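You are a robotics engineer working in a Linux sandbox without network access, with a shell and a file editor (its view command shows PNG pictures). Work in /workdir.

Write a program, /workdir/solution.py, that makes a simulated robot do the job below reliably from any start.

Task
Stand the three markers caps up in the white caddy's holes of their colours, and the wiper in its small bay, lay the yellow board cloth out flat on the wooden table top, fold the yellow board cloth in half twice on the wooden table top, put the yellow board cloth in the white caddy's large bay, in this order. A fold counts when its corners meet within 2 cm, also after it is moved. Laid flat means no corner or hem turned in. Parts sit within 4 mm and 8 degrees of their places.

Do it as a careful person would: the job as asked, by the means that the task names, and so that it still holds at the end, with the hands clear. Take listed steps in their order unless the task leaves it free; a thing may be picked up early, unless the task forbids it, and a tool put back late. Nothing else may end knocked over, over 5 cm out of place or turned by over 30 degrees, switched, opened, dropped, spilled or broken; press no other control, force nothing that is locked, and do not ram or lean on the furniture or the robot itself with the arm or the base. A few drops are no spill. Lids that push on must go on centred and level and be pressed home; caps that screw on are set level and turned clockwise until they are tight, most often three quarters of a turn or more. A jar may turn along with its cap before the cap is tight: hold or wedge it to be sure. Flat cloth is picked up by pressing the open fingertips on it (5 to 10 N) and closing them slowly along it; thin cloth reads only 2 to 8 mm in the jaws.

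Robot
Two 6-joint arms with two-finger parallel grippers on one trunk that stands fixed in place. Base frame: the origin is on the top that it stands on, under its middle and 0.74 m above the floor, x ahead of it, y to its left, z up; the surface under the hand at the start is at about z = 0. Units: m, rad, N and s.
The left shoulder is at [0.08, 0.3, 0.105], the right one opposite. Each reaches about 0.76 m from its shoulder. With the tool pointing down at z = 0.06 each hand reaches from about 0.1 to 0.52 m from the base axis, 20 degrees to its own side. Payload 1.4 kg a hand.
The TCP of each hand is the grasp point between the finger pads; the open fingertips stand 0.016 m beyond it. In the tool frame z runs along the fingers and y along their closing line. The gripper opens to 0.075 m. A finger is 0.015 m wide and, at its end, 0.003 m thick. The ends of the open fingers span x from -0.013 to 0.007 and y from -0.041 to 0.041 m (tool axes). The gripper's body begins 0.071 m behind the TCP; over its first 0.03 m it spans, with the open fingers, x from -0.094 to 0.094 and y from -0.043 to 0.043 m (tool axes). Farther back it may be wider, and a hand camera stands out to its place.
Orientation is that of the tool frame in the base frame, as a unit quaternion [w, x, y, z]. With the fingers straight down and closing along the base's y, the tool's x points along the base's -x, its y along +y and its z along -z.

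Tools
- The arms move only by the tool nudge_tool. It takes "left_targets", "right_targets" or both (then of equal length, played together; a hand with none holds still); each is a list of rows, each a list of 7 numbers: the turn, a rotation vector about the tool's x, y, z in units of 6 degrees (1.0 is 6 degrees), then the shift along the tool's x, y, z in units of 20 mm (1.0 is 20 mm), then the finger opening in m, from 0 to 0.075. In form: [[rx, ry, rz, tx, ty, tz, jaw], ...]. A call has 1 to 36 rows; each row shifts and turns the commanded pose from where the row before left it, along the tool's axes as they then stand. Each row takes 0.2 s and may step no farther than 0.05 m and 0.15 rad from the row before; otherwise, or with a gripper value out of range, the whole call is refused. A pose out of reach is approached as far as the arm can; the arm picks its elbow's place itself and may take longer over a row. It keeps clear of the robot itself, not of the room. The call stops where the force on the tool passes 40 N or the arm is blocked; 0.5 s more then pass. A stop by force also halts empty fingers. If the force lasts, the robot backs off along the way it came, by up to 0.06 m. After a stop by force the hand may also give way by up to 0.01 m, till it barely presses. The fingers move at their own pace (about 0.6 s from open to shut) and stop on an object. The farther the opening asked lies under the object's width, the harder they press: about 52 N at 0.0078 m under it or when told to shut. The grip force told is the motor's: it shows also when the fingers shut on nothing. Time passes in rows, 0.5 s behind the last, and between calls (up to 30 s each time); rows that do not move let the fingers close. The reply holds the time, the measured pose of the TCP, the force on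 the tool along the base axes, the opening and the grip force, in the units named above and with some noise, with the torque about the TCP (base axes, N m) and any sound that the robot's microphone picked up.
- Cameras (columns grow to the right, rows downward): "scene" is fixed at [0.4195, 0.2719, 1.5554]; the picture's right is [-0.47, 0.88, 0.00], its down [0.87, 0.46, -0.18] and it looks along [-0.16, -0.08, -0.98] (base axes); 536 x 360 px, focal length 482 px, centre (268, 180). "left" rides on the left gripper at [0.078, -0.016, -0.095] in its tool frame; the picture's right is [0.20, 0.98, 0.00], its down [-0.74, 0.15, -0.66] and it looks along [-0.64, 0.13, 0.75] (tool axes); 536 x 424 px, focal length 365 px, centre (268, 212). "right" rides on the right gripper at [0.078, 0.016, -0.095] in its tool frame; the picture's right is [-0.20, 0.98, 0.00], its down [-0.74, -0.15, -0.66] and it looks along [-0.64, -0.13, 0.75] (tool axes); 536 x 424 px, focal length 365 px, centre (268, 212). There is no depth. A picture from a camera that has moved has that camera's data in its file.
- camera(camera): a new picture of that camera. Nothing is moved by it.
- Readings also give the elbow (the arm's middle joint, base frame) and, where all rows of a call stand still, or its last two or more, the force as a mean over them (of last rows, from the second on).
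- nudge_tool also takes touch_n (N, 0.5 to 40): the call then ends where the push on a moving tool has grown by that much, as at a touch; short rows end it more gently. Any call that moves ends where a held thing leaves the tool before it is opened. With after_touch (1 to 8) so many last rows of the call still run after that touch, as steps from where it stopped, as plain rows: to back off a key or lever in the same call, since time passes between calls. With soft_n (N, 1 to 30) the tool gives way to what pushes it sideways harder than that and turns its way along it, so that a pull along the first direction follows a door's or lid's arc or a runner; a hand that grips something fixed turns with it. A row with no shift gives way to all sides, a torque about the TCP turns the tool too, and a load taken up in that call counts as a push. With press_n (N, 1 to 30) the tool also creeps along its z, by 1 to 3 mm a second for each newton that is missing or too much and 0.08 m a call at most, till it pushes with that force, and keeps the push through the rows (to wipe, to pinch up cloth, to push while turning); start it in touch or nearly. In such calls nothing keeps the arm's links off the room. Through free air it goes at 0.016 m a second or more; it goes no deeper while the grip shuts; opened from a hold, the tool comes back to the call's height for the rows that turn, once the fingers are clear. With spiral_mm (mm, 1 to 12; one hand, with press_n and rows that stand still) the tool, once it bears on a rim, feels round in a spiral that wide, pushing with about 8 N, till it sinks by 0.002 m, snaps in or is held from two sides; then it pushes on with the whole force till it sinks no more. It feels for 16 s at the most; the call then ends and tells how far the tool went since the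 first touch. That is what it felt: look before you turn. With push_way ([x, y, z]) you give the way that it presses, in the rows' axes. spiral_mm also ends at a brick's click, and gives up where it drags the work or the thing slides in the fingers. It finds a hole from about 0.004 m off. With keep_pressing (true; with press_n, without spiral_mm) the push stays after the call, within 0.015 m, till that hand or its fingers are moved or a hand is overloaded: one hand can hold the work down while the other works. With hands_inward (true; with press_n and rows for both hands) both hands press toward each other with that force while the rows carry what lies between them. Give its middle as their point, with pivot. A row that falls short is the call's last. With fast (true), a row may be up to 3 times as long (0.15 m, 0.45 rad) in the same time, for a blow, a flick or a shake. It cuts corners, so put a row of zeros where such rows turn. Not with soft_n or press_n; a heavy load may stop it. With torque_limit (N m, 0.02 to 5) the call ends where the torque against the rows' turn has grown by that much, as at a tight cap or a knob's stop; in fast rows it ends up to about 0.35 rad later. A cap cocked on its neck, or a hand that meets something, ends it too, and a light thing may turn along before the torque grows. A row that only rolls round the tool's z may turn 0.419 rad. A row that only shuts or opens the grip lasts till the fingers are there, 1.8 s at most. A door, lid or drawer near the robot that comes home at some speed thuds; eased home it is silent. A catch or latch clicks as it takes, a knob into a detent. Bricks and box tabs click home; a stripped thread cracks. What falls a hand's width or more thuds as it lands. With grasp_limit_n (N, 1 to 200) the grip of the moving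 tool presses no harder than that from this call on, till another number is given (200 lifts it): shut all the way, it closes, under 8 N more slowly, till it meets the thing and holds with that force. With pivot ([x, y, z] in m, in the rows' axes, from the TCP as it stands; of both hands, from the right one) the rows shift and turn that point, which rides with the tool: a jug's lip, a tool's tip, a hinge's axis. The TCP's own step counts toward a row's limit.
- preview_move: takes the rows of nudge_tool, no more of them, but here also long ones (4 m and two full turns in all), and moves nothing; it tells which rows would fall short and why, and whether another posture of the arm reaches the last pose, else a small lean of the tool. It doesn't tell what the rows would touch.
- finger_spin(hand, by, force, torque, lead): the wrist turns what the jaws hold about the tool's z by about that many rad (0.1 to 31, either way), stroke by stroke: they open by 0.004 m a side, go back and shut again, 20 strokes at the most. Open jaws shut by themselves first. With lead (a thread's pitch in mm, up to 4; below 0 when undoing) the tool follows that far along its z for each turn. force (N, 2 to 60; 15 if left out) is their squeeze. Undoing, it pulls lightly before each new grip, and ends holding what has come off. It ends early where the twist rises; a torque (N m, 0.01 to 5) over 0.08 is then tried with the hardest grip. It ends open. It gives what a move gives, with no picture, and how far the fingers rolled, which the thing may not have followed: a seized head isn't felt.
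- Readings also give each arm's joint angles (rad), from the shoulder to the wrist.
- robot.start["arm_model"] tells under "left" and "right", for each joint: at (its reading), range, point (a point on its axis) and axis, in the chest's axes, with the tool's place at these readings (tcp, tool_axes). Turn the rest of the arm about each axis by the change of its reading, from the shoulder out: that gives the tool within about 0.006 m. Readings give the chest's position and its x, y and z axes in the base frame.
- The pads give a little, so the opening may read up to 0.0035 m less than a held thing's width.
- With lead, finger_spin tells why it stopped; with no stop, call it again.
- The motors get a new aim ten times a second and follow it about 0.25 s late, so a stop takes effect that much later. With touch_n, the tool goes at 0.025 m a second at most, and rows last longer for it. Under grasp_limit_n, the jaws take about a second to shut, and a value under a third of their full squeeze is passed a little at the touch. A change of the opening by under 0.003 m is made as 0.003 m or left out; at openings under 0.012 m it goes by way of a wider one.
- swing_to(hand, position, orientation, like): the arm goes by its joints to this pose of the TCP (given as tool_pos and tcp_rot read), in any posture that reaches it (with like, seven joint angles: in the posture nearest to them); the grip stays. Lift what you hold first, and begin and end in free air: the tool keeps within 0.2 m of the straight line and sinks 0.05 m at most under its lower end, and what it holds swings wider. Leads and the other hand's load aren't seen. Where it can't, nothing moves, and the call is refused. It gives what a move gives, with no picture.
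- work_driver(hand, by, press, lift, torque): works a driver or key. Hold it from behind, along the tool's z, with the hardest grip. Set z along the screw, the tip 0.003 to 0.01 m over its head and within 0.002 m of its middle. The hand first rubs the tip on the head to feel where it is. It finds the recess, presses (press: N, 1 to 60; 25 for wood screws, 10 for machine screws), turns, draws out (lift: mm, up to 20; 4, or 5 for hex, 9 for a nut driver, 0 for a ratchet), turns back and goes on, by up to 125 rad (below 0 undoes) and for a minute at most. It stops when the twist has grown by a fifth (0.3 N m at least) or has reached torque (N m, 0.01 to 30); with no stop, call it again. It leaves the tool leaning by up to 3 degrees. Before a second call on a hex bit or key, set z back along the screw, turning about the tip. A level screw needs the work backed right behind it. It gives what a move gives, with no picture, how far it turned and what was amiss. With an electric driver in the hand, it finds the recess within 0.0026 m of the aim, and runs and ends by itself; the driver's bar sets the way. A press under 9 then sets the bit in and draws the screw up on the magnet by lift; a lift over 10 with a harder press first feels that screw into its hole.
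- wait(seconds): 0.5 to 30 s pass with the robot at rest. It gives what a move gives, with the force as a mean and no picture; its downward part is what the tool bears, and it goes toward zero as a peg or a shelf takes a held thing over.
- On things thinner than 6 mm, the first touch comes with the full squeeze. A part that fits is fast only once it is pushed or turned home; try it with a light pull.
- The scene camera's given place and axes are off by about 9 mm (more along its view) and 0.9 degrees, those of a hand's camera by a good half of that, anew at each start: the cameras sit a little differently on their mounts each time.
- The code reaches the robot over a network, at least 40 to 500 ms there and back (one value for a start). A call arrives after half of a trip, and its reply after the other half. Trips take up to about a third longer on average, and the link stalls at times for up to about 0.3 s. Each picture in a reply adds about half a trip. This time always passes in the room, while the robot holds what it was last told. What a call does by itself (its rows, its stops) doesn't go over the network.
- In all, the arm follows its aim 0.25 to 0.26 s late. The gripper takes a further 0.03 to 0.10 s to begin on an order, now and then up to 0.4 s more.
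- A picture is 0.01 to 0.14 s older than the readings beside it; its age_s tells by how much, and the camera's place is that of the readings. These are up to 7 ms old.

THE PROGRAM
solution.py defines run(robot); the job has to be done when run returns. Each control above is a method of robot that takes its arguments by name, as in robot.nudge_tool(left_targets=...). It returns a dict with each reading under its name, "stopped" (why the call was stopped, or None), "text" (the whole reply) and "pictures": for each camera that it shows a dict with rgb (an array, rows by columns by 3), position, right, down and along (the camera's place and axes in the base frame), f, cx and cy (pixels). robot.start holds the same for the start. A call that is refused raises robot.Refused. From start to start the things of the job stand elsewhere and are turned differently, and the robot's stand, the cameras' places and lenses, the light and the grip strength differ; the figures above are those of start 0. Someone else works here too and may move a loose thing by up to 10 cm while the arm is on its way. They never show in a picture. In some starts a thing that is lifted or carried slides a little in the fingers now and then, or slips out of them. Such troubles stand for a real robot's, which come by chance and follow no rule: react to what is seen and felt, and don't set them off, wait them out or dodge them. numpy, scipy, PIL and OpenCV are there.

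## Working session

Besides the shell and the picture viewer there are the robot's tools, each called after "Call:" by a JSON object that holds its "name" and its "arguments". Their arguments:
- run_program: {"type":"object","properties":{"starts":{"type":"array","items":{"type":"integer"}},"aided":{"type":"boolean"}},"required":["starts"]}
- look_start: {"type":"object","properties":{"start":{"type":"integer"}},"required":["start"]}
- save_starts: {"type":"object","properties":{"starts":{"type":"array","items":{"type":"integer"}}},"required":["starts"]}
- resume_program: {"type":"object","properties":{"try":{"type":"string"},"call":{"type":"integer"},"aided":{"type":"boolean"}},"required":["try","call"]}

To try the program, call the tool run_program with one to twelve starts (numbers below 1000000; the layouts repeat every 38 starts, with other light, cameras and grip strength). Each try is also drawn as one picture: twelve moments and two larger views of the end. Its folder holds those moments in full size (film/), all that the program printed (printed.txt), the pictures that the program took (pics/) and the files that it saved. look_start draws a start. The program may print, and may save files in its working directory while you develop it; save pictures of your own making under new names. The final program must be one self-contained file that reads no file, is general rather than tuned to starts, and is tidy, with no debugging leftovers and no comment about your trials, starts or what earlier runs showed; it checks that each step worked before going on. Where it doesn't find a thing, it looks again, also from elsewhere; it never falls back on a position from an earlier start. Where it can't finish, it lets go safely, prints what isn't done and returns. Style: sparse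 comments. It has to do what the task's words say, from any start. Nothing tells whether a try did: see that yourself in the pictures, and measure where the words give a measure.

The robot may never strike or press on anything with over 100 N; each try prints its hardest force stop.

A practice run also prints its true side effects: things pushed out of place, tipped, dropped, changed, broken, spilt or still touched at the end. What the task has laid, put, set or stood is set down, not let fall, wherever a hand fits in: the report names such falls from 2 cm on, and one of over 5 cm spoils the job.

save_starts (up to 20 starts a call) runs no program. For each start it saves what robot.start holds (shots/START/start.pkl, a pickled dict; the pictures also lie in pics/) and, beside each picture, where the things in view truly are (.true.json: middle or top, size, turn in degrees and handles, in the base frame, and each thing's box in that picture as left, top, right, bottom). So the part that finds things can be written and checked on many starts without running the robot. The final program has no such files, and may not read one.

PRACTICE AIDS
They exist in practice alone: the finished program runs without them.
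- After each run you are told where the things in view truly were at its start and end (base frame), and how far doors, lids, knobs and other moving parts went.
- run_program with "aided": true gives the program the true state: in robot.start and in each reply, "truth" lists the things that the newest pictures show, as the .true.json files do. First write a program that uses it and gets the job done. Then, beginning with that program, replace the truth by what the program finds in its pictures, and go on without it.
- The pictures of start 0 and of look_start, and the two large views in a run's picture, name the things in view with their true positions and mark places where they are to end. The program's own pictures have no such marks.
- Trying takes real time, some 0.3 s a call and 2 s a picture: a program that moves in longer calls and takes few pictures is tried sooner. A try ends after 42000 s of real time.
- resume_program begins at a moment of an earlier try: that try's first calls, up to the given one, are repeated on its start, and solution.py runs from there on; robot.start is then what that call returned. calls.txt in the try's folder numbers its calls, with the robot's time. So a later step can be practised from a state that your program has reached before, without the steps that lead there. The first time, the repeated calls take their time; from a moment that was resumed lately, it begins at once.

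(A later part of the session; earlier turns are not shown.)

```bash
cd /workdir && cat dev/src/a_base.py dev/src/b_motion.py
```

```text
"""Tidies markers, a wiper and a board cloth into a caddy with a two-armed robot."""
from contextlib import suppress
from copy import copy
from functools import partial
from itertools import cycle, product

import cv2
import numpy as np
from scipy import ndimage
from scipy.optimize import least_squares
from scipy.spatial.transform import Rotation

UP = np.array([0.0, 0.0, 1.0])
DOWN = np.diag([-1.0, 1.0, -1.0])
JOINTS = [0, 1, 3, 4, 5, 6]
ELBOW = np.eye(6)[2]
JAW_OPEN = 0.075
TIP = 0.016
rad = np.radians


class Failed(Exception):
    """A step could not be done."""


class Setback(Failed):
    """Something went amiss that another try may mend."""


def rot(vector):
    return cv2.Rodrigues(np.array(vector, float))[0]


def rotvec(matrix):
    return Rotation.from_matrix(matrix).as_rotvec()


def nearest_rotation(matrix):
    u, _, v = np.linalg.svd(matrix)
    return u @ v


def unit(vector):
    return np.asarray(vector, float) / (np.linalg.norm(vector) + 1e-12)


def distance(a, b):
    return float(np.linalg.norm(np.subtract(a, b)))


def wrap(angle, period=2 * np.pi):
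    return (angle + period / 2) % period - period / 2


def bearing(vector):
    return float(np.arctan2(vector[1], vector[0]))


def heading(angle):
    return np.array([np.cos(angle), np.sin(angle), 0.0])


def at_height(point, z):
    return np.array([point[0], point[1], z], float)


def crossing(lines):
    """The point nearest to these lines, each a point and a way, and how far they miss it."""
    planes, start = [np.eye(3) - np.outer(way, way) for _, way in lines], lines[-1][0]
    pull = sum(plane @ (point - start) for plane, (point, _) in zip(planes, lines))
    nearest = start + np.linalg.lstsq(sum(planes), pull, rcond=1e-6)[0]
    return nearest, max(np.linalg.norm(plane @ (nearest - point)) for plane, (point, _) in zip(planes, lines))


def frame(position, axes):
    pose = np.eye(4)
    pose[:3, :3], pose[:3, 3] = axes, position
    return pose


def flat_frame(x, y, yaw, z=0.0):
    return frame([x, y, z], rot(yaw * UP))


def twist(vector):
    return frame(vector[3:6], rot(vector[:3]))


def inverse(pose):
    return frame(-pose[:3, :3].T @ pose[:3, 3], pose[:3, :3].T)


def apply(pose, points):
    return np.asarray(points, float) @ pose[:3, :3].T + pose[:3, 3]


def shifted(pose, shift):
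    return frame(pose[:3, 3] + shift, pose[:3, :3])


def blend(a, b, share):
    turn = rotvec(a[:3, :3].T @ b[:3, :3])
    return frame(a[:3, 3] + share * (b[:3, 3] - a[:3, 3]), a[:3, :3] @ rot(share * turn))


def pointing(position, yaw, lean=0.0):
    """Tool pose with the fingers down, leaning forward along yaw; the jaws close across yaw."""
    return frame(position, rot(yaw * UP) @ rot([0, -lean, 0]) @ DOWN)


class Camera:
    def __init__(self, pose, picture):
        self.pose, self.f = pose, picture["f"]
        self.centre = np.array([picture["cx"], picture["cy"]]) - 0.5
        self.position = pose[:3, 3]

    def project(self, points):
        local = (np.asarray(points, float) - self.position) @ self.pose[:3, :3]
        return local[..., :2] / np.maximum(local[..., 2:], 1e-3) * self.f + self.centre

    def rays(self, pixels):
        flat = (np.asarray(pixels, float) - self.centre) / self.f
        return np.concatenate([flat, np.ones_like(flat[..., :1])], -1) @ self.pose[:3, :3].T

    def on_plane(self, pixels, z):
        rays = self.rays(pixels)
        return self.position + rays * (z - self.position[2]) / np.minimum(rays[..., 2:], -1e-3)


def given_pose(picture):
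    axes = np.array([picture["right"], picture["down"], picture["along"]]).T
    return frame(picture["position"], nearest_rotation(axes))


class Arm:
    """Kinematics of one arm. Its offsets (six of the joints, three of the base) and its camera mount get calibrated."""

    def __init__(self, side, start):
        model, chest = start["arm_model"][side], np.array(start["chest position"])
        self.side = side
        self.at = np.array(model["at"])[JOINTS]
        self.limits = np.array(model["range"])[JOINTS]
        self.points = np.array(model["point"])[JOINTS] + chest
        self.axes = np.array([unit(a) for a in np.array(model["axis"])[JOINTS]])
        self.home = frame(model["tcp"] + chest, nearest_rotation(np.array(model["tool_axes"]).T))
        self.base = at_height(self.points[0], 0.0)
        self.offsets = np.zeros(9)
        self.jaw = start[side + "_width"]
        self.load = np.zeros((0, 3))
        self.read(start)
        self.given_mount = inverse(self.read_pose) @ given_pose(start["pictures"][side])
        self.mount = self.given_mount

    def read(self, reply):
        w, x, y, z = reply[self.side + "_tcp_rot"]
        self.read_pose = frame(reply[self.side + "_tool_pos"], Rotation.from_quat([x, y, z, w]).as_matrix())
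        self.joints = np.array(reply[self.side + "_joint angles"])[JOINTS]
        self.width, self.squeeze = reply[self.side + "_width"], reply[self.side + "_grasp_force"]

    def links(self, joints, offsets):
        pose, points, axes = frame(offsets[6:], np.eye(3)), [], []
        for point, axis, angle in zip(self.points, self.axes, joints + offsets[:6] - self.at):
            points.append(apply(pose, point))
            axes.append(pose[:3, :3] @ axis)
            turn = rot(axis * angle)
            pose = pose @ frame(point - turn @ point, turn)
        return pose @ self.home, np.array(points), np.array(axes)

    def forward(self, joints):
        """The tool's pose as it is read at these joint readings."""
        return self.links(joints, np.zeros(9))[0]

    def true_pose(self, joints):
        return self.links(joints, self.offsets)[0]

    def skeleton(self, joints):
        """Points along the links, the hand and its camera."""
        pose, points, _ = self.links(joints, self.offsets)
        bends = np.r_[points, apply(pose, [[0, 0, -0.1], [0.1, 0, -0.11], [0, 0, -0.09], [0, 0, -0.02]])]
        return np.concatenate([np.linspace(a, b, int(distance(a, b) / 0.025) + 2) for a, b in zip(bends, bends[1:])])

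    def correction(self, joints, offsets=None):
        return self.links(joints, self.offsets if offsets is None else offsets)[0] @ inverse(self.forward(joints))

    @property
    def pose(self):
        return self.correction(self.joints) @ self.read_pose

    @property
    def position(self):
        return self.pose[:3, 3]

    def solve(self, goal, seed=None, margin=0.02):
        """Joint readings that put the true tool at the goal, or None."""
        if seed is None:
            toward = bearing(goal[:3, 3] - self.base) * self.axes[0, 2]
            seed = [toward, 0.5, 1.4, 1.2, 1.57, 0.0]
        lowest, highest = self.limits[:, 0] + margin + 3 * max(margin, 0) * ELBOW, self.limits[:, 1] - margin
        joints, sizes = seed + ELBOW * max(0.3 - seed[2], 0), [np.inf] * 4
        for _ in range(40):
            pose, points, axes = self.links(joints, self.offsets)
            error = np.r_[goal[:3, 3] - pose[:3, 3], 0.3 * rotvec(goal[:3, :3] @ pose[:3, :3].T)]
            sizes.append(np.linalg.norm(error))
            if sizes[-1] < 1e-4:
                return joints
            if sizes[-1] > 0.9 * sizes[-5]:
                break
            jacobian = np.c_[np.cross(axes, pose[:3, 3] - points), 0.3 * axes].T
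            step = np.linalg.solve(jacobian.T @ jacobian + 2e-5 * np.eye(6), jacobian.T @ error)
            step *= min(1.0, 0.5 / np.abs(step).max())
            joints = np.clip(joints + step, lowest, highest)
        return None

    def within_reach(self, goal, seed=None, margin=0.05):
        """The goal, leaning away from the arm's base (or back) by as little as it takes to reach it."""
        across = np.cross(unit(at_height(goal[:3, 3], 0.0) - self.base), UP)
        for lean in rad([0, 4, 8, 12, 16, 20, -8, 25, 30, -16, 36, 42, 50, 60, 70]):
            pose = frame(goal[:3, 3], rot(across * lean) @ goal[:3, :3])
            if self.solve(pose, seed, margin) is not None:
                return pose
        raise Setback(f"the {self.side} hand cannot reach {np.round(goal[:3, 3], 2)}")

    def trace(self, poses, joints):
        """Joint readings along straight lines through the poses."""
        route, count = [], 4 if len(poses) < 5 else 1
        for a, b in zip(poses, poses[1:]):
            for k in range(count):
                joints = self.solve(blend(a, b, (k + 1) / count), joints, margin=-0.03)
                if joints is None:
                    raise Setback(f"the {self.side} hand cannot reach {np.round(b[:3, 3], 2)}")
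                route.append(joints)
        return route


CLUTTER_TOP, ARM_GAP = 0.095, 0.125
PARK = {"left": rad(45), "right": rad(5)}
HAND_POINTS = np.array([(x, y * side, z) for side in (-1, 1) for x, y, z in (
    (0, 0.04, TIP), (-0.094, 0.043, -0.071), (0.1, 0.043, -0.071), (0.11, 0.03, -0.11), (-0.04, 0.04, -0.18))])


def as_rows(poses, jaws):
    steps = [inverse(a) @ b for a, b in zip(poses, poses[1:])]
    return [np.r_[rotvec(step[:3, :3]) / rad(6), step[:3, 3] / 0.02, min(jaw, JAW_OPEN)].tolist() for step, jaw in zip(steps, jaws)]


class Body:
    """Moves the arms through true poses and keeps their readings."""

    def __init__(self, robot):
        self.robot = robot
        self.left, self.right = Arm("left", robot.start), Arm("right", robot.start)
        self.reply = robot.start
        self.posts = []

    def call(self, tool, **arguments):
        reply = getattr(self.robot, tool)(**arguments)
        if "clock" in reply:
            self.reply = reply
            self.left.read(reply)
            self.right.read(reply)
        return reply

    def play(self, paths, openings=None, **options):
        """Runs paths of read poses, one row a pose. Returns why it stopped early, or None."""
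        rows = {}
        for arm, path in paths.items():
            jaws = [arm.jaw] * len(path) if openings is None else arm.jaw * np.array(openings)
            rows[arm.side + "_targets"], arm.jaw = as_rows([arm.read_pose] + path, jaws), jaws[-1]
        for first in range(0, len(next(iter(rows.values()))), 36):
            stopped = self.call("nudge_tool", **{k: v[first:first + 36] for k, v in rows.items()}, **options)["stopped"]
            if stopped:
                return stopped
        return None

    def follow(self, routes, speed, spin=0.66, **options):
        """Runs equally long lists of joint readings together, in rows that start and end softly."""
        curves = {arm: [arm.read_pose] + [arm.forward(joints) for joints in route] for arm, route in routes.items()}
        cost = np.max([[max(distance(a[:3, 3], b[:3, 3]) / speed, np.linalg.norm(rotvec(a[:3, :3].T @ b[:3, :3])) / spin, 1e-6)
                        for a, b in zip(curve, curve[1:])] for curve in curves.values()], 0)
        times = np.r_[0, np.cumsum(cost)]
        count = int(np.ceil(times[-1] / 0.2))
        weights = np.ones(count + 1 if count > 1 else 1)
        weights[[0, -1]] = 0.5
        marks = np.interp(np.cumsum(weights) / weights.sum() * times[-1], times, np.arange(len(times)))
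        indices = np.minimum(marks.astype(int), len(cost) - 1)
        stopped = self.play({arm: [blend(curve[i], curve[i + 1], m - i) for i, m in zip(indices, marks)]
                             for arm, curve in curves.items()}, **options)
        if not stopped and max(distance(arm.read_pose[:3, 3], curve[-1][:3, 3]) for arm, curve in curves.items()) > 0.035:
            return "the arm fell short"
        return stopped

    def glide(self, routes, speed=0.15, **options):
        """Straight lines through the true poses of each arm's route."""
        return self.follow({arm: arm.trace([arm.pose] + route, arm.joints) for arm, route in routes.items()}, speed, **options)

    def go(self, arm, *route, speed=0.15, **options):
        return self.glide({arm: list(route)}, speed, **options)

    def allows(self, arm, route):
        """Whether the hand can follow the route, with room to spare toward its base."""
        route = [shifted(pose, 0.008 * unit(arm.base - at_height(pose[:3, 3], 0))) for pose in route]
        try:
            poses = [arm.forward(joints) for joints in arm.trace([arm.pose] + route, arm.joints)]
        except Setback:
            return False
        rows = as_rows([arm.read_pose] + poses, [arm.jaw] * len(poses))
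        return "short" not in self.robot.preview_move(**{arm.side + "_targets": rows})["text"]

    def miss(self, arm, goal):
        """How far, seen from above, the load or else the TCP is from where the goal would have it."""
        points = arm.load if len(arm.load) else np.zeros((1, 3))
        return np.linalg.norm((apply(arm.pose, points) - apply(goal, points))[:, :2], axis=1).max()

    def settle(self, arm, goal, tolerance=0.001, tries=4):
        """Friction holds each joint back, but by the same amount whenever it comes from the same side."""
        route = arm.trace([arm.pose, goal, shifted(goal, -0.01 * UP)], arm.joints)
        joints, side = route[3], np.sign(route[-1] - route[3])
        if np.abs(joints - arm.joints).max() > 0.06:
            self.follow({arm: route[:3] + [joints - 0.02 * side]}, 0.1)
        for _ in range(tries):
            self.play({arm: [arm.forward(joints - back * side) for back in (0.018, 0.018, 0.011, 0.005, 0)]})
            if self.miss(arm, goal) < tolerance and abs(arm.position[2] - goal[2, 3]) < 0.003:
                break

    def grip(self, jaws, rows=1, **options):
        for arm, jaw in jaws.items():
            arm.jaw = jaw
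        return self.play({arm: [arm.read_pose] * rows for arm in jaws}, **options)

    def gap(self, left, right):
        """The distance between the arms at these joint readings."""
        return np.linalg.norm(self.left.skeleton(left)[:, None] - self.right.skeleton(right), axis=2).min()

    def headroom(self, arm, joints):
        """How far the hand and its load are above whatever may stand on the table."""
        points = apply(arm.true_pose(joints), np.r_[HAND_POINTS, arm.load])
        tops = np.full(len(points), CLUTTER_TOP)
        for post in self.posts:
            tops = np.maximum(tops, post[2] + np.minimum(0.015, 0.15 - 1.4 * np.linalg.norm(points[:, :2] - post[:2], axis=1)))
        return float((points[:, 2] - tops).min())

    def over_posts(self, pose):
        """The pose, raised if the fingers would come near a standing marker."""
        return shifted(pose, 0.055 * UP * any(distance(pose[:2, 3], post[:2]) < 0.085 for post in self.posts))

    def rise(self, arm, joints):
        """Joint readings on the way straight up from these ones until the hand is clear."""
        route, start = [joints], arm.true_pose(joints)
        for height in np.arange(0.015, 0.2, 0.015):
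            if self.headroom(arm, route[-1]) > 0:
                break
            pose = arm.within_reach(shifted(start, UP * height), route[-1], margin=0.0)
            route.append(arm.solve(pose, route[-1], margin=0.0))
        return route

    def passage(self, arm, start, goal):
        """Joint readings that lead up from the start, over everything and down to the goal."""
        up, down = self.rise(arm, start), self.rise(arm, goal)[::-1]
        shares = np.linspace(0, 1, 21)[1:-1, None]
        for hump in np.arange(0, 0.8, 0.05):
            over = up[-1] + shares * (down[0] - up[-1]) - hump * np.sin(np.pi * shares) * np.eye(6)[1]
            if min(self.headroom(arm, joints) for joints in over) > -0.005:
                break
        return up[1:] + list(over) + down

    def rehearse(self, legs):
        """The routes for these goals in turn, and how near they bring the arms to each other."""
        now, plan, gaps = {arm: arm.joints for arm in (self.left, self.right)}, [], []
        for leg in legs:
            routes = {arm: self.passage(arm, now[arm], goal) for arm, goal in leg.items()}
            longest = max(map(len, routes.values()))
            plan.append({arm: route + route[-1:] * (longest - len(route)) for arm, route in routes.items()})
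            for k in range(longest):
                now.update({arm: route[k] for arm, route in plan[-1].items()})
                gaps.append(self.gap(*now.values()))
        return min(gaps), plan

    def parking(self, arm):
        return arm.solve(pointing(arm.base + 0.2 * heading(PARK[arm.side]) + 0.14 * UP, PARK[arm.side], 0.2))

    def travel(self, goals, speed=0.22):
        """Takes each arm to a pose or to joint readings, from free air to free air. An empty hand gives way."""
        goals = {arm: goal if np.ndim(goal) == 1 else arm.solve(goal) for arm, goal in goals.items()}
        if any(goal is None for goal in goals.values()):
            raise Setback("a place is out of reach")
        singly = [{arm: goal} for arm, goal in goals.items()]
        orders = [[goals]] + [singly, singly[::-1]] * (len(goals) > 1)
        orders += [[{arm: self.parking(arm)}] + sorted(singly, key=lambda leg: arm in leg)
                   for arm in (self.right, self.left) if arm.jaw > 0 and list(goals) != [arm]]
        for _ in range(3):
            plans = []
            for legs in orders:
                plans.append(self.rehearse(legs))
                if plans[-1][0] > min(ARM_GAP, self.gap(self.left.joints, self.right.joints) - 0.005):
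                    break
            stopped = None
            for routes in max(plans, key=lambda plan: plan[0])[1]:
                stopped = stopped or self.follow(routes, speed)
            if not stopped:
                return
        raise Setback(f"an arm was stopped on its way: {stopped}")

    def park(self, *arms):
        for arm in arms:
            arm.jaw = JAW_OPEN
        self.travel({arm: self.parking(arm) for arm in arms})
```

```bash
cd /workdir && cat dev/src/h_outline.py dev/exp_s6.py dev/exp_w2.py dev/dbg.py dev/dbgc.py
```

```text
CLOTH_SIDE = 0.295
TABLE = Plan((-0.05, 0.65), (-0.3, 0.9), 0.002)


def top_view(views, colours, z):
    """How like the colours each cell of the table is, and how far off the nearest camera that saw it was."""
    total, weights = 0, 1e-9
    for view in views:
        eye = view.camera.position
        weight = (TABLE.draw(view, view.clear, z) > 0.99) / ((TABLE.x - eye[0]) ** 2 + (TABLE.y - eye[1]) ** 2 + eye[2] ** 2) ** 4
        total = total + weight * TABLE.draw(view, np.max([view.likeness(colour) for colour in colours], 0), z)
        weights = weights + weight
    return total / weights, np.float32(weights ** -0.125)


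class Corner:
    """A corner of the cloth's outline: its tip, the ways along its edges and into it, and where these edges would meet."""

    def __init__(self, tip, lines):
        self.tip, self.edges, self.apex = tip, [way for _, way in lines], crossing(lines)[0]
        self.inward = unit(sum(self.edges))
        self.is_square = abs(self.edges[0] @ self.edges[1]) < 0.35


class Outline:
    """The cloth's outline on the table, pieced together from views."""

    def __init__(self, views, z=0.002):
        yellow, ranges = top_view(views, ["yellow"], z)
        self.mask = cv2.morphologyEx(np.uint8(yellow > 0.5), cv2.MORPH_OPEN, np.ones((3, 3), np.uint8))
        contours = cv2.findContours(cv2.morphologyEx(self.mask, cv2.MORPH_CLOSE, np.ones((7, 7), np.uint8)),
                                    cv2.RETR_EXTERNAL, cv2.CHAIN_APPROX_NONE)[0]
        cells = max(contours, key=cv2.contourArea)[:, 0] if contours else np.zeros((1, 2), np.int32)
        self.share = cv2.contourArea(cells) * (TABLE.step / CLOTH_SIDE) ** 2
        self.found = self.share > 0.015
        cells = ndimage.gaussian_filter1d(cells.astype(float), 1.0, axis=0, mode="wrap")
        closed = np.r_[cells, cells[:1]]
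        lengths = np.r_[0, np.cumsum(np.linalg.norm(np.diff(closed, axis=0), axis=1))]
        cells = np.stack([np.interp(np.arange(0, lengths[-1] + 1e-6, 1.0), lengths, column) for column in closed.T], 1)
        self.points = np.c_[TABLE.to_table(cells), np.zeros(len(cells))]
        self.ranges = sample(cv2.dilate(ranges, np.ones((5, 5), np.uint8)), cells, 10.0)
        self.seen = self.ranges < 2

    def stretch(self, index, steps):
        return (index + steps) % len(self.points)

    def inward(self, index):
        behind, ahead = self.points[self.stretch(index, np.array([-12, 12]))]
        return unit(np.cross(ahead - behind, UP))

    def corner(self, index, steps=range(3, 20)):
        lines = []
        for sign in (-1, 1):
            points = self.points[self.stretch(index, sign * np.array(steps))]
            way = np.linalg.svd(points - points.mean(0), full_matrices=False)[2][0]
            lines.append((points.mean(0), way * np.sign(way @ (points[-1] - points[0]))))
        return Corner(self.points[index], lines)

    def tip(self, way):
        """The corner that reaches farthest this way, or None if it is not in sight."""
        index = int(np.argmax(self.points @ way))
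        return self.corner(index) if self.found and self.seen[self.stretch(index, np.arange(-4, 5))].all() else None

    def edge(self, near, inward, radius=0.03):
        """Where the outline crosses the line that runs inward through this point, or None."""
        offsets = self.points[self.seen] - at_height(near, 0)
        along = offsets[(np.abs(offsets @ np.cross(UP, inward)) < 0.012) & (np.abs(offsets @ inward) < radius)] @ inward
        return at_height(near, 0) + inward * np.median(along) if self.found and len(along) > 2 else None

    def cover(self, quad, side, width):
        """How much of the band along this side of the quad is covered."""
        ends = quad.corners[[side, side - 3]]
        band = np.zeros_like(self.mask)
        cv2.fillPoly(band, [np.int32(TABLE.to_cells(np.r_[ends, ends[::-1] + width * quad.inward[side]]))], 1)
        return np.sum(band * self.mask) / band.sum()

    def quad(self, ahead):
        """The four outermost corners, for sides that run about along and across this way."""
        angle = rad(cv2.minAreaRect(np.float32(self.points[:, :2] * 1000))[2])
        ahead = heading(bearing(ahead) + wrap(angle - bearing(ahead), np.pi / 2))
        return Quad(self, [int(np.argmax(self.points @ (x * ahead + y * np.cross(UP, ahead))))
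                           for x, y in ((-1, 1), (-1, -1), (1, -1), (1, 1))])


def cloth_middle(view):
    outline = Outline([view])
    return outline.points.mean(0) if outline.share > 0.06 else None


class Quad:
    """Corners: near left, near right, far right, far left. Side k runs from corner k to the next one."""

    def __init__(self, outline, indices):
        ends, self.share = [outline.corner(index, range(4, 25)) for index in indices], outline.share
        self.corners = np.array([end.apex if end.is_square and distance(end.apex, end.tip) < 0.015 else end.tip for end in ends])
        self.blunts = np.array([distance(outline.corner(index, range(12, 36)).apex, outline.points[index]) for index in indices])
        sides = np.roll(self.corners, -1, 0) - self.corners
        self.lengths = np.linalg.norm(sides, axis=1)
        self.along = sides / (self.lengths[:, None] + 1e-9)
        self.inward = np.cross(UP, self.along)
        self.skews = np.abs(np.arcsin((self.along * np.roll(self.along, 1, 0)).sum(1).clip(-1, 1)))
        depths = np.abs(((outline.points[:, None] - self.corners) * self.inward).sum(2))
        self.dents = np.array([depths[depths.argmin(1) == k, k].max(initial=0) for k in range(4)])

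    def on_side(self, k, inset):
        """The point of side k that is this far from its first corner or, below zero, from its second one."""
        return self.corners[(k + (inset < 0)) % 4] + self.along[k] * inset

    def measures(self, depth, width, slack, dent):
        """Whether it is a rectangle of this size."""
        return (np.abs(self.lengths - [width, depth, width, depth]).max() < slack and self.dents.max() < dent
                and self.skews.max() < rad(10))
import random, os
random.seed(os.urandom(8))
c = random.choice
BEGAN = time.time(); CAP = 72 * 60
try: VAR = variant()
except Exception: VAR = dict(stroke1=True, follow2=0.018, follow3=0.026)
PRESSED = {}
_grip = Body.grip
def grip(self, jaws, rows=1, **o):
    r = _grip(self, jaws, rows, **o)
    if 'press_n' in o and min(jaws.values()) > 0: PRESSED.update({a: (a.pose, a.width) for a in jaws})
    return r
Body.grip = grip
_pinch = Hands.pinch
def pinch(self, grasps, poses, follow):
    follow = {'fold_again': VAR['follow2'], 'stow': VAR['follow3']}.get(KIND[0], follow)
    edges = {a: g.point for a, g in grasps.items()}
    _pinch(self, grasps, poses, follow)
    for a, g in grasps.items():
        P, w = PRESSED[a]; y = P[:3, 1] * np.sign(P[:3, 1] @ g.inward); tips = apply(P, FINGER_END)
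        log('SCOOP', dict(kind=KIND[0], arm=a.side[0], n=COUNT['call'], depth=mm(g.jaw - g.gap), gap=mm(g.gap), tilt=round(float(np.degrees(g.tilt)), 1), follow=follow,
            io=round(float(g.inward @ unit(g.point - a.base)), 2), lean=int(np.degrees(np.arcsin(abs(P[2, 0])))), true_tilt=round(float(np.degrees(np.arcsin(y[2]))), 1),
            true_gap=round(float((edges[a] - tips) @ g.inward + w / 2) * 1000, 1), z=round(float(tips[2]) * 1000, 1), w=round(a.width * 1000, 1), held=bool(holds_cloth(a))))
Hands.pinch = pinch
KIND = ['job']; LAST = [None]
for _n in ('unfurl', 'spread', 'smooth', 'fold_once', 'fold_again', 'stow', 'set_down'):
    spy(Cloth, _n, lambda s, *a, _n=_n: (KIND.__setitem__(0, _n), LAST.__setitem__(0, None)), lambda s, r, *a, _n=_n: LAST.__setitem__(0, _n))
def corners(bench):
    t = [t for t in bench.body.truth or [] if 'cloth' in t['name']]
    return np.array(t[0]['own_corners']) if t else None
def peek(hands, arms, tag):
    log('  PEEK', KIND[0], tag, [(a.side[0], hands.bench.look(a).n, mm(tips_of(a))) for a in arms]); T(hands.bench, tag)
spy(Hands, 'pat', None, lambda s, r, places, z: peek(s, list(places)[:1], 'patted'))
spy(Hands, 'stroke', None, lambda s, r, routes: (log('  STROKE', [mm(x) for x in routes.values()]), peek(s, list(routes)[:1], 'stroked')))
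spy(Cloth, 'fold_over', None, lambda s, r, *a: peek(s.hands, [s.left], 'before'))
spy(Hands, 'let_go', lambda s, arms, *a, **k: peek(s, arms, 'lowered') if KIND[0] == 'stow' else None)
_stretch = Cloth.stretch
def stretch(s, corners, way, z, pulls=None):
    if KIND[0] == 'smooth': peek(s.hands, [s.left], 'before')
    if KIND[0] == 'smooth' or VAR['stroke1']: return _stretch(s, corners, way, z, pulls)
    s.hands.pat({arm: (corner - 0.011 * (out + way), unit(out + way)) for arm, (corner, out) in corners.items()}, z)
Cloth.stretch = stretch
def closeups(cloth, points, tag, drop=0.05):
    hands, body = cloth.hands, cloth.body
    for p in points:
        for arm in ([cloth.left, cloth.right] if p[1] < 0.08 else [cloth.left]):
            try:
                pose = arm.true_pose(hands.viewpoint(arm, p)); eye = (pose @ arm.mount)[:3, 3]; arm.jaw = JAW_OPEN
                body.travel({arm: shifted(pose, (p - eye) * drop / eye[2])}); log('  CLOSEUP', tag, arm.side[0], hands.look(arm).n); T(cloth.bench, 'closeup')
            except Setback as e: log('  closeup', e)
    body.park(cloth.right)
_measure = Hands.measure
def measure(self, *a):
    cloth = CLOTH[0]; last, LAST[0], KIND[0] = LAST[0], None, 'job'; age = time.time() - BEGAN
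    try: extras(self, cloth, last)
    except Exception: log(traceback.format_exc())
    if age > CAP - 360 and last not in ('smooth', 'fold_once', 'fold_again', 'stow') or age > CAP + 360: raise Failed('time')
    return _measure(self, *a)
Hands.measure = measure
def extras(self, cloth, last):
    if last in ('fold_once', 'fold_again', 'stow'):
        S(self.bench, 'RESULT ' + last); C = corners(self.bench)
        if C is not None and last in ('fold_again', 'stow'): closeups(cloth, [at_height(C.mean(0), 0) + [-0.015, 0.015, 0]], last)
        if C is not None and last == 'fold_once' and np.ptp(C[:, 0]) < 0.08:
            order = np.argsort(C[:, 1]); middle = C.mean(0) - 0.07 * AHEAD
            closeups(cloth, [at_height(C[p].mean(0) + 0.015 * np.sign(middle - C[p[0]]), 0) for p in (order[:2], order[2:])], last)
        if C is not None and last == 'stow':
            for step in (np.array([0, -0.014, 0]), c([1, -1]) * np.array([0.012, 0, 0])):
                arm = cloth.left; p = at_height(C.mean(0), 0) + [-0.05, 0.06, 0]; arm.jaw = 0.004
                self.body.travel({arm: arm.within_reach(pointing(p + 0.07 * UP, rad(20)))})
                self.touch({arm: (p, STILL)}, 0.012); self.stroke({arm: [step]}); S(self.bench, 'RESULT nudged')
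                closeups(cloth, [at_height(corners(self.bench).mean(0), 0) + [-0.015, 0.015, 0]], 'nudged')
_is_stowed = Cloth.is_stowed
def is_stowed(s, o):
    r = _is_stowed(s, o); log('  stowed', r); return r and time.time() - BEGAN > CAP - 25 * 60
Cloth.is_stowed = is_stowed
_is_packet = Cloth.is_packet
Cloth.is_packet = lambda s, q: _is_packet(s, q) and q.corners[:, 1].mean() < 0.5
spy(Cloth, 'fold_once', lambda s, *a: S(s.bench, 'FLAT'))
CLOTH = []
spy(Cloth, 'put_away', lambda s, *a: CLOTH.append(s))
run = guarded(run)
from itertools import combinations
ORDER = {'062_start93': [0, 3, 1, 2]}
def report(bench, tag, V, look=True):
    if look: bench.look(bench.left)
    t = [t for t in bench.body.truth or [] if 'cloth' in t['name']]
    if not t: return print(tag, 'unseen')
    C = np.array(t[0]['own_corners']) * 1000
    if 'order' not in V: V['order'] = np.argsort(C[:, 2])
    FR, NR, NL, FL = C[V['order']]; f = lambda v: '%4d%4d%3d' % tuple(v)
    line = '%-7s %d FR%s|NR%s NL%s FL%s max %d top %d' % (tag, COUNT['call'], f(FR), f(NR - FR), f(NL - FR), f(FL - FR), max(distance(a, b) for a, b in combinations(C, 2)), t[0]['top_z'] * 1000)
    log('REPORT', line); OUT.append(line)
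OUT = []
_play = Body.play
def play(self, paths, openings=None, **o):
    if openings is not None and BENCH: BENCH[0].look(self.left)
    return _play(self, paths, openings, **o)
Body.play = play
def experiment(robot):
    V = dict(run='062_start93', call=324, side=3, at=0.5, depth=45, gap=10, rise=2, press=8, follow=0, along=False, rows=1, jaw=30, shut=0, low=0.018, end=0.062, top=0.06); V.update(variant())
    cloth, (packet,) = resume(robot, V['run'], V['call']); hands, body, bench, arm = cloth.hands, cloth.body, cloth.bench, cloth.left
    k = V['side']; depth, gap = V['depth'] / 1000, V['gap'] / 1000; tilt = np.arcsin(V['rise'] / 1000 / (depth + gap))
    point, inward = (packet.corners[0], unit(packet.inward[0] + packet.inward[3])) if k == 'apex' else (packet.on_side(k, packet.lengths[k] * V['at']), packet.inward[k])
    if V.get('pitch'): shovel(cloth, V, point, inward)
    else: scoop(cloth, V, packet, k, point, inward, depth, gap, tilt)
    if not V['shut'] and not holds_cloth(arm): return
    if V.get('tries'): return open_edge(cloth, V)
    bay, across = apply(bench.caddy, LARGE_BAY * [1, 1, 0]), bench.caddy[:3, 1]; way = across * np.sign(across[1])
    turn = wrap(bearing(way) - bearing(-packet.inward[3 if k == 'apex' else k])); yaw = yaw_of(arm) + turn
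    first = (at_height(tips_of(arm), 0.045) - 0.02 * inward, yaw_of(arm), UPRIGHT)
    aside = -0.065 * AHEAD * (k == 'apex')
    hands.carry({arm: [first] + [(bay + aside + way * s + z * UP, yaw, UPRIGHT) for s, z in ((-0.25, 0.04), (-0.13, V['top']), (-0.03, V['top']))]})
    hands.carry({arm: [(bay + aside + way * s + z * UP, yaw, UPRIGHT) for s, z in ((V['end'] - 0.022, 0.04), (V['end'], V['low']))]}, 0.08)
    report(bench, 'lowered', V)
    if V.get('spread'):
        body.glide({arm: [shifted(arm.pose, -(V['low'] - 0.004) * UP)]}, 0.05)
        body.play({arm: [arm.read_pose] * 2}, press_n=2); body.grip({arm: V['spread'] / 1000}, 2, press_n=2)
        body.play({arm: [shifted(arm.read_pose, height * UP) for height in (0.015, 0.03, 0.05)]})
    else: hands.let_go([arm], V['jaw'] / 1000)
    body.travel({arm: hands.viewpoint(arm, bay)}); report(bench, 'end', V)
    for op, *a in V.get('ops', []):
        globals()['op_' + op](cloth, V, *a); body.travel({arm: hands.viewpoint(arm, bay)}); report(bench, op, V)
def scoop(cloth, V, packet, k, point, inward, depth, gap, tilt):
    hands, body, bench, arm = cloth.hands, cloth.body, cloth.bench, cloth.left
    if V['along']:
        grasp = Grasp(point + inward * V['along'] / 1000 - packet.along[k] * depth / 2, packet.along[k], depth, 0, 0)
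        arm.jaw = grasp.jaw; pose = first_in_reach(arm, grasp.poses(arm), 0.04); body.travel({arm: pose @ BACKED})
    else:
        grasp = Grasp(point, inward, depth, gap, tilt); pose = hands.hover({arm: grasp}, 0.006)[arm]
    report(bench, 'before', V, V['along'])
    body.glide({arm: [shifted(pose, 0.01 * UP), shifted(pose, -0.003 * UP)]}, 0.07)
    press = dict(press_n=V['press'], push_way=downward([pose]))
    body.grip({arm: arm.jaw}, 3, **press); report(bench, 'pressed', V); OUT.pop(); OUT.append('z %.1f tilt %.1f' % (tips_of(arm)[2] * 1000, np.degrees(np.arcsin(arm.pose[2, 1]))))
    n = V['rows']; shares = np.arange(1, n + 1) / n; shut = V['shut'] / 1000 / arm.jaw
    stopped = body.play({arm: [shifted(arm.read_pose, grasp.inward * share * V['follow'] / 1000) for share in shares]}, np.r_[1 - 0.8 * shares[:-1], shut], **press)
    for _ in range(3): stopped = stopped and body.grip({arm: V['shut'] / 1000}, 2, **press)
    report(bench, 'shut', V); OUT[-1] += ' w%.1f' % (arm.width * 1000)
    body.play({arm: [shifted(arm.read_pose, height * UP) for height in (0.012, 0.024, 0.034)]})
def shovel(cloth, V, point, inward):
    hands, body, bench, arm, right = cloth.hands, cloth.body, cloth.bench, cloth.left, cloth.right
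    gap, depth = V['gap'] / 1000, V['depth'] / 1000; arm.jaw = V['open'] / 1000
    grasp = Grasp(point, inward, arm.jaw - gap, gap, rad(90 - V['pitch']), yaw=bearing(inward) + np.pi / 2)
    pose = next(grasp.poses(arm)); assert arm.solve(pose) is not None
    body.travel({arm: shifted(pose, 0.03 * UP)})
    if V.get('pin'):
        p = point + inward * V['pin'] / 1000; right.jaw = 0.004
        body.travel({right: right.within_reach(pointing(p + 0.06 * UP, rad(10), rad(15)), margin=0.1)})
        hands.carry({right: [(at_height(p, 0.006), yaw_of(right), tilt_of(right))]}, 0.06)
    report(bench, 'before', V)
    body.glide({arm: [shifted(pose, 0.012 * UP), shifted(pose, 0.002 * UP)]}, 0.05)
    press = dict(press_n=V['press'], push_way=downward([pose])); body.grip({arm: arm.jaw}, 2, **press)
    lower = lambda: min((apply(arm.pose, [0.003, s * arm.width / 2, TIP]) for s in (-1, 1)), key=lambda p: p[2])
    a = lower(); n = int((gap + depth) // 0.006 + 1); bench.look(arm)
    body.play({arm: [shifted(arm.read_pose, inward * (gap + depth) * min(k, n) / n) for k in range(1, n + 2)]}, **press)
    report(bench, 'under', V); OUT[-1] += ' from %s went %s' % (mm(a - point), mm(lower() - a))
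    if V.get('steep'):
        tip = lower(); P = arm.pose; turn = lambda t: frame(tip, np.eye(3)) @ frame(STILL, rot(-toward(inward, rad(t)))) @ frame(-tip, np.eye(3))
        body.glide({arm: [shifted(turn(t) @ P, 0.002 * UP) for t in np.linspace(0, V['steep'], 4)[1:]]}, 0.06)
    y = arm.pose[:3, 1] * np.sign(arm.pose[2, 1]); down = -y * V.get('sink', 0) / 1000
    body.play({arm: [shifted(arm.read_pose, down * k / 4) for k in (1, 2, 3, 4)]}, [0.75, 0.5, 0.25, V['shut'] / 1000 / arm.jaw]); body.grip({arm: arm.jaw})
    report(bench, 'shut', V); OUT[-1] += ' w%.1f' % (arm.width * 1000)
    if V.get('pin'): hands.shift([right], 0.05 * UP); body.park(right)
    hands.carry({arm: [(at_height(tips_of(arm) - 0.01 * inward, 0.035), yaw_of(arm), tilt_of(arm)), (at_height(tips_of(arm) - 0.03 * inward, 0.035), yaw_of(arm), UPRIGHT)]})
    report(bench, 'upright', V)
def open_edge(cloth, V):
    hands, body, bench, arm = cloth.hands, cloth.body, cloth.bench, cloth.left; yaw = yaw_of(arm)
    hands.carry({arm: [((0.37, y, z), yaw, UPRIGHT) for y, z in ((0.2, 0.1), (0.22, 0.16), (0.21, 0.13), (0.15, 0.07), (0.09, 0.03), (0.075, 0.015))]}, 0.12)
    hands.let_go([arm], 0.03)
    for x, pitch, force, opening in V['tries']:
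        quad = hands.measure([np.array([0.36, 0.12, 0])], 0.004, -0.1).quad(AHEAD); report(bench, 'lies', V, False)
        inward = quad.inward[3]; hands.shovel(arm, quad.on_side(3, x / 1000), inward, 0.004, 0.024, rad(pitch), force); report(bench, 'shut', V)
        OUT[-1] += ' pitch %d press %d w%.1f' % (pitch, force, arm.width * 1000)
        body.grip({arm: 0.02}); body.glide({arm: [shifted(arm.pose, -0.045 * inward), shifted(arm.pose, -0.05 * inward + 0.03 * UP)]}, 0.08)
        hands.carry({arm: [(at_height(tips_of(arm), 0.08), yaw_of(arm), UPRIGHT)]})
def top_corner(cloth, V):
    return at_height(np.array([t for t in cloth.body.truth if 'cloth' in t['name']][0]['own_corners'])[V['order'][3]], 0)
def push(cloth, V, p, step, press, z):
    arm, hands, body = cloth.left, cloth.hands, cloth.body; arm.jaw = 0.004
    body.travel({arm: arm.within_reach(pointing(p + 0.075 * UP, bearing(p - arm.base)), margin=0.1)})
    hands.carry({arm: [(at_height(p, z / 1000), yaw_of(arm), tilt_of(arm))]}, 0.06); a = tips_of(arm)
    n = int(np.linalg.norm(step) // 0.006 + 1); path = [shifted(arm.read_pose, step * k / n) for k in [0, 0] + list(range(1, n + 1)) + [n]]
    body.play({arm: path}, **(dict(press_n=press, push_way=downward([arm.pose])) if press else {})); b = tips_of(arm)
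    report(cloth.bench, ' pushed', V); OUT[-1] += ' went %s z %.0f' % (mm(b - a)[:2], b[2] * 1000)
    body.play({arm: [shifted(arm.read_pose, height * UP) for height in (0.015, 0.03, 0.05)]})
def op_wall(cloth, V, ix, iy, press, z, ex, ey):
    c = top_corner(cloth, V); goal = np.array([0.452, 0.572, 0]); step = (goal - c + [(ex or 0) / 1000, -ey / 1000, 0]) * [ex is not None, 1, 0]
    push(cloth, V, c + [-ix / 1000, iy / 1000, 0], step, press, z)
def op_by(cloth, V, ix, iy, press, z, dx, dy):
    push(cloth, V, top_corner(cloth, V) + [-ix / 1000, iy / 1000, 0], np.array([dx, dy, 0]) / 1000, press, z)
def outer(robot):
    try: experiment(robot)
    finally: print(*OUT, sep='\n')
run = guarded(outer)


import pickle, traceback, time
np.set_printoptions(linewidth=200, suppress=True, precision=4)
LOG = open('log.txt', 'w'); COUNT = dict(call=0, pic=0)
def log(*a): print(*a, file=LOG, flush=True)
_call = Body.call
def call(self, tool, **k):
    r = _call(self, tool, **k); COUNT['call'] += 1
    if tool == 'camera':
        COUNT['pic'] += 1; self.truth = r.get('truth'); log(COUNT['call'], 'camera', k['camera'])
    else:
        arms = [a for a in (self.left, self.right) if a.side + '_targets' in k]
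        log(COUNT['call'], 't%.1f' % r['clock'], *[f"{a.side[0]}{len(k[a.side+'_targets'])} {(a.position*1000).round(1)} w{a.width*1000:.1f} g{r[a.side+'_grasp_force']:.0f} f{r[a.side+'_wrist_force'][2]:.0f} roll{np.degrees(a.pose[2,1]):.1f}" for a in arms], {n: v for n, v in k.items() if 'targets' not in n} or '', (r['stopped'] or '')[:70], '|'.join(l for l in r['text'].splitlines() if 'sound' in l or 'short' in l))
    return r
Body.call = call
_look = Bench.look
VIEWS = []
class Packed:
    def __init__(s, rgb): s.data = cv2.imencode('.jpg', rgb, [cv2.IMWRITE_JPEG_QUALITY, 96, cv2.IMWRITE_JPEG_SAMPLING_FACTOR, cv2.IMWRITE_JPEG_SAMPLING_FACTOR_444])[1].tobytes()
    def __reduce__(s): return eval, ("__import__('cv2').imdecode(__import__('numpy').frombuffer(d, 'uint8'), 1)", dict(d=s.data))
def look(self, arm=None):
    v = _look(self, arm); v.n = COUNT['call']; v.fits = []
    VIEWS.append(dict(n=v.n, picture=dict(v.picture, rgb=Packed(v.picture['rgb'])), side=arm and arm.side, reply={k: x for k, x in self.body.reply.items() if k != 'pictures'}, camera=v.camera.pose, mount=arm and arm.mount, offsets=arm and arm.offsets, truth=self.body.truth, fits=v.fits, cast=self.casts['scene' if arm is None else arm.side]))
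    return v
Bench.look = look
QUIET = []
def quiet(f):
    def g(view, *a, **k):
        QUIET.append(1); r = f(view, *a, **k); QUIET.pop()
        if not QUIET: note(view, r)
        return r
    return g
def note(v, f):
    v.fits.append((f.model.__name__, f.camera.pose, f.pose, f.share))
    log('   fit', v.n, f.model.__name__, '%.2f' % f.share, f.count, (f.pose[:3, 3] * 1000).round(1), np.degrees(rotvec(f.pose[:3, :3])).round(1))
fit_caddy, held_marker = quiet(fit_caddy), quiet(held_marker)
_fit = Fit.__init__
def fit_init(self, sights, model, guess, spread, stages, pivot=None):
    _fit(self, sights, model, guess, spread, stages, pivot)
    v, c = sights[0]; self.model, self.camera = model, c
    if model is not ring_edges and hasattr(v, 'fits') and not QUIET:
        note(v, self)
Fit.__init__ = fit_init
_solve = Calibration.solve
def cal_solve(self):
    m = _solve(self); log('   cal', m.round(1), [np.degrees(a.offsets[:6]).round(1).tolist() for a in self.arms], (self.caddy[:3, 3] * 1000).round(1), len(self.tips)); return m
Calibration.solve = cal_solve
_miss = Body.miss
def miss(self, arm, goal):
    m = _miss(self, arm, goal); log('   miss %.1f dz %.1f' % (m * 1000, (arm.position[2] - goal[2, 3]) * 1000)); return m
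Body.miss = miss
def save_state(bench, name='state.pkl'):
    robot, views = bench.body.robot, bench.views
    bench.body.robot = None; bench.views = []
    pickle.dump(dict(call=COUNT['call'], casts=bench.casts, caddy=bench.caddy, colours=bench.hole_colours, posts=bench.body.posts, arms={a.side: vars(a) for a in (bench.left, bench.right)}), open(name, 'wb'))
    bench.body.robot, bench.views = robot, views
def guarded(f):
    def run(robot):
        try: f(robot)
        except Exception: print(traceback.format_exc()[-900:]); log(traceback.format_exc())
        pickle.dump(VIEWS[:500], open('views.pkl', 'wb'))
    return run
def restore(robot, run, name='state.pkl'):
    S = pickle.load(open(f'/workdir/runs/{run}/{name}', 'rb')); now = robot.start
    first = pickle.load(open(f'/workdir/runs/{run}/start.pkl', 'rb')); pickle.dump(first, open('start.pkl', 'wb'))
    class Old: start = first
    bench = Bench(Old); bench.body.robot = robot
    for a in (bench.left, bench.right): vars(a).update(S['arms'][a.side]); a.offsets = np.r_[a.offsets, 0, 0, 0][:9]
    bench.casts, bench.caddy, bench.hole_colours, bench.body.posts = S['casts'], S['caddy'], S['colours'], S['posts']
    bench.body.call('wait', seconds=0.5); COUNT['call'] = S['call']; COUNT['call'] += 1
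    return bench
def restore3(robot):
    bench = restore(robot, '011_start3'); c = pickle.load(open('/workdir/dev/cal3.pkl', 'rb'))
    for a, (o, m) in zip((bench.left, bench.right), c): a.offsets, a.mount = np.r_[o, 0, 0, 0], m
    bench.caddy = c[2]; bench.body.posts = [at_height(p, 0.139) for p in apply(c[2], HOLES)]
    bench.casts['right'] = pickle.load(open('/workdir/runs/013_start3/views.pkl', 'rb'))[0]['cast']
    return bench
def T(bench, tag=''):
    t = [t for t in bench.body.truth or [] if 'cloth' in t['name']]
    log('  TRUTH', tag, t and [(np.array(t[0]['own_corners']) * 1000).astype(int).tolist(), t[0]['lies_open'], t[0]['top_z']])

def S(bench, tag=''):
    v = bench.look(); T(bench, tag); return v
def desc(c):
    return None if c is None else ((c.tip * 1000).astype(int)[:2], 'in', int(np.degrees(bearing(c.inward))), c.is_square)
def again(robot, run, name='state.pkl'):
    return restore(robot, run, name)
def variant():
    import fcntl
    with open('/workdir/dev/queue.txt', 'r+') as f:
        fcntl.flock(f, fcntl.LOCK_EX); lines = f.read().splitlines(); f.seek(0); f.truncate(); f.write('\n'.join(lines[1:]))
    log('VARIANT', lines[0], time.strftime('%H:%M:%S')); return eval('dict(%s)' % lines[0])
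def mm(x): return (np.array(x) * 1000).round().astype(int).tolist()
def spy(cls, name, before=None, after=None):
    f = getattr(cls, name)
    def g(self, *a, **k):
        if before: before(self, *a, **k)
        try: r = f(self, *a, **k)
        except Failed as e:
            if not hasattr(e, 'told'): e.told = 1; log('  !!', name, e)
            raise
        if after: after(self, r, *a, **k)
        return r
    setattr(cls, name, g)
def stage(name):
    def before(self, *a, **k):
        log('==', name, 'call', COUNT['call'], time.strftime('%H:%M:%S'))
        save_state(self.bench, 'state%d.pkl' % COUNT['call'])
        pickle.dump((name, getattr(self, 'spot', 0), getattr(self, 'table_edge', 0), [(type(x).__name__, vars(x)) if hasattr(x, '__dict__') else (None, x) for x in a if name != 'lay']), open('stage%d.pkl' % COUNT['call'], 'wb'))
    return before
for _n in ('unfurl', 'spread', 'lay', 'smooth', 'fold_once', 'fold_again', 'stow', 'set_down'): spy(Cloth, _n, stage(_n))
spy(Cloth, 'find_spot', None, lambda s, r: log('  spot', mm(s.spot), s.table_edge))
spy(Cloth, 'fold_over')
spy(Outline, 'cover', None, lambda s, r, *a: (T(BENCH[0], 'halfway'), log('  cover %.2f' % r)))
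spy(Hands, 'sight', None, lambda s, r, arm, c, *a: (log('  SIGHT', arm.side[0], COUNT['call'], 'tips', mm(tips_of(arm)), 'corner', mm(r), 'moved', mm(r - c)), T(s.bench, 'sight')))
def told_quad(s, q, *a): log('  quad %.2f' % q.share, mm(q.corners[:, :2]), mm(q.lengths), 'dents', mm(q.dents), 'blunts', mm(q.blunts), np.degrees(q.skews).astype(int))
spy(Outline, 'quad', None, told_quad)
spy(Hands, 'measure', None, lambda s, o, *a: (T(s.bench, 'measured'), log('  share %.2f' % o.share)))
spy(Hands, 'find_tip', None, lambda s, c, *a: (T(s.bench, 'tip'), log('  tip', desc(c))))
spy(Outline, 'edge', None, lambda s, p, near, *a: log('  sight', mm(near), p is not None and mm(p - near)))
_hanging_tip = hanging_tip
def hanging_tip(view, line):
    r = _hanging_tip(view, line); log('  hanging', mm(line), r and (mm(r[0]), mm(r[1]))); return r
spy(Hands, 'close_on', lambda s, arm, tip, best, jam: (T(s.bench, 'hang'), log('  close_on', mm(tip), int(np.degrees(best)))), lambda s, r, arm, *a: log('  closed_on', int(np.degrees(r)), 'lean', int(np.degrees(np.linalg.norm(tilt_of(arm)))), mm(arm.width)))
spy(Hands, 'hover', None, lambda s, r, *a: T(s.bench, 'hover'))
spy(Hands, 'catch', None, lambda s, r, arm, *a: (s.bench.look(arm), T(s.bench, 'caught')))
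spy(Hands, 'pinch', None, lambda s, r, grasps, *a, **k: ([s.bench.look(arm) for arm in grasps], T(s.bench, 'closed'), log('  pressed', [mm(g.point) for g in grasps.values()])) if PEEK else None)
spy(Hands, 'carry', None, lambda s, r, routes, *a: S(s.bench, 'high') if PEEK and max(tips_of(arm)[2] for arm in routes) > 0.25 else None); spy(Cloth, 'fold_again')
PEEK = True
for _n in ('pick_marker', 'move_marker', 'press_home', 'insert_marker', 'pick_wiper', 'seat_wiper', 'put_back'): spy(Parts, _n, stage(_n))
for _n in ('marker_stands', 'wiper_sits'): spy(Parts, _n, None, lambda s, r, *a: log('  check', r))
spy(Bench, 'survey'); spy(Bench, 'search'); spy(Cloth, 'put_away', stage('put_away'))
BENCH = []
_init = Bench.__init__
def bench_init(self, robot):
    _init(self, robot); BENCH[:] = [self]
    if robot.start['clock'] < 0.01: pickle.dump(robot.start, open('start.pkl', 'wb'))
Bench.__init__ = bench_init
def resume(robot, run, call):
    bench = restore(robot, run, 'state%d.pkl' % call); name, spot, edge, a = pickle.load(open(f'/workdir/runs/{run}/stage{call}.pkl', 'rb'))
    cloth = Cloth(bench); cloth.spot, cloth.table_edge = spot, edge
    def thaw(kind, x):
        if kind is None: return x
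        o = object.__new__(globals()[kind]); vars(o).update(x); return o
    return cloth, [thaw(*x) for x in a]
```

```bash
cd /workdir && cat dev/pics.py && grep -h -A1 CLOSEUP runs/062_start93/log.txt runs/062_start84/log.txt | cut -c1-200 | head -40; python3 dev/pics.py 1 062_start93:271,274,276,316,319,341
```

```text
import sys; sys.path.insert(0,'dev'); from show import *
ims=[]
for a in sys.argv[2:]:
    r,ns=a.split(':'); import glob; run=sorted(glob.glob(f'runs/{r}*'))[0][5:]; Vs=load(run)
    for n in map(int,ns.split(',')): ims.append(draw(Vs[n],float(sys.argv[1])))
tile(ims,width=1620)
  CLOSEUP fold_once l 271
  TRUTH closeup [[[461, -15, 4], [459, -21, 1], [459, 273, 1], [459, 275, 3]], 0.53, 0.01]
--
  CLOSEUP fold_once r 274
  TRUTH closeup [[[461, -15, 4], [459, -21, 1], [459, 273, 1], [459, 275, 3]], 0.53, 0.01]
--
  CLOSEUP fold_once l 276
  TRUTH closeup [[[461, -15, 4], [459, -21, 1], [459, 273, 1], [459, 275, 3]], 0.53, 0.01]
--
  CLOSEUP fold_again l 316
  TRUTH closeup [[[461, -14, 3], [459, -19, 1], [462, -13, 14], [462, -19, 10]], 0.27, 0.014]
--
  CLOSEUP fold_again r 319
  TRUTH closeup [[[461, -14, 3], [459, -19, 1], [462, -13, 14], [462, -19, 10]], 0.27, 0.014]
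--
  CLOSEUP stow l 341
  TRUTH closeup [[[451, 604, 9], [451, 601, 6], [451, 626, 31], [451, 604, 25]], 0.26, 0.031]
--
  CLOSEUP nudged l 351
  TRUTH closeup [[[450, 598, 9], [450, 596, 6], [451, 620, 30], [450, 599, 24]], 0.26, 0.03]
--
  CLOSEUP nudged l 361
  TRUTH closeup [[[447, 600, 9], [446, 598, 6], [451, 622, 26], [447, 601, 24]], 0.26, 0.026]
--
  CLOSEUP fold_once l 683
  TRUTH closeup [[[479, 254, 6], [451, -40, 4], [455, -39, 1], [481, 254, 4]], 0.51, 0.028]
--
  CLOSEUP fold_once r 686
  TRUTH closeup [[[479, 254, 6], [451, -40, 4], [455, -39, 1], [481, 254, 4]], 0.51, 0.028]
--
  CLOSEUP fold_once l 688
  TRUTH closeup [[[479, 254, 6], [451, -40, 4], [455, -39, 1], [481, 254, 4]], 0.51, 0.028]
--
  CLOSEUP fold_again l 726
  TRUTH closeup [[[450, -61, 11], [460, -83, 4], [465, -82, 1], [457, 130, 1]], 0.33, 0.03]
--
  CLOSEUP fold_again r 729
  TRUTH closeup [[[450, -61, 11], [460, -83, 4], [465, -82, 1], [457, 130, 1]], 0.33, 0.03]
--
  CLOSEUP fold_once l 882
```

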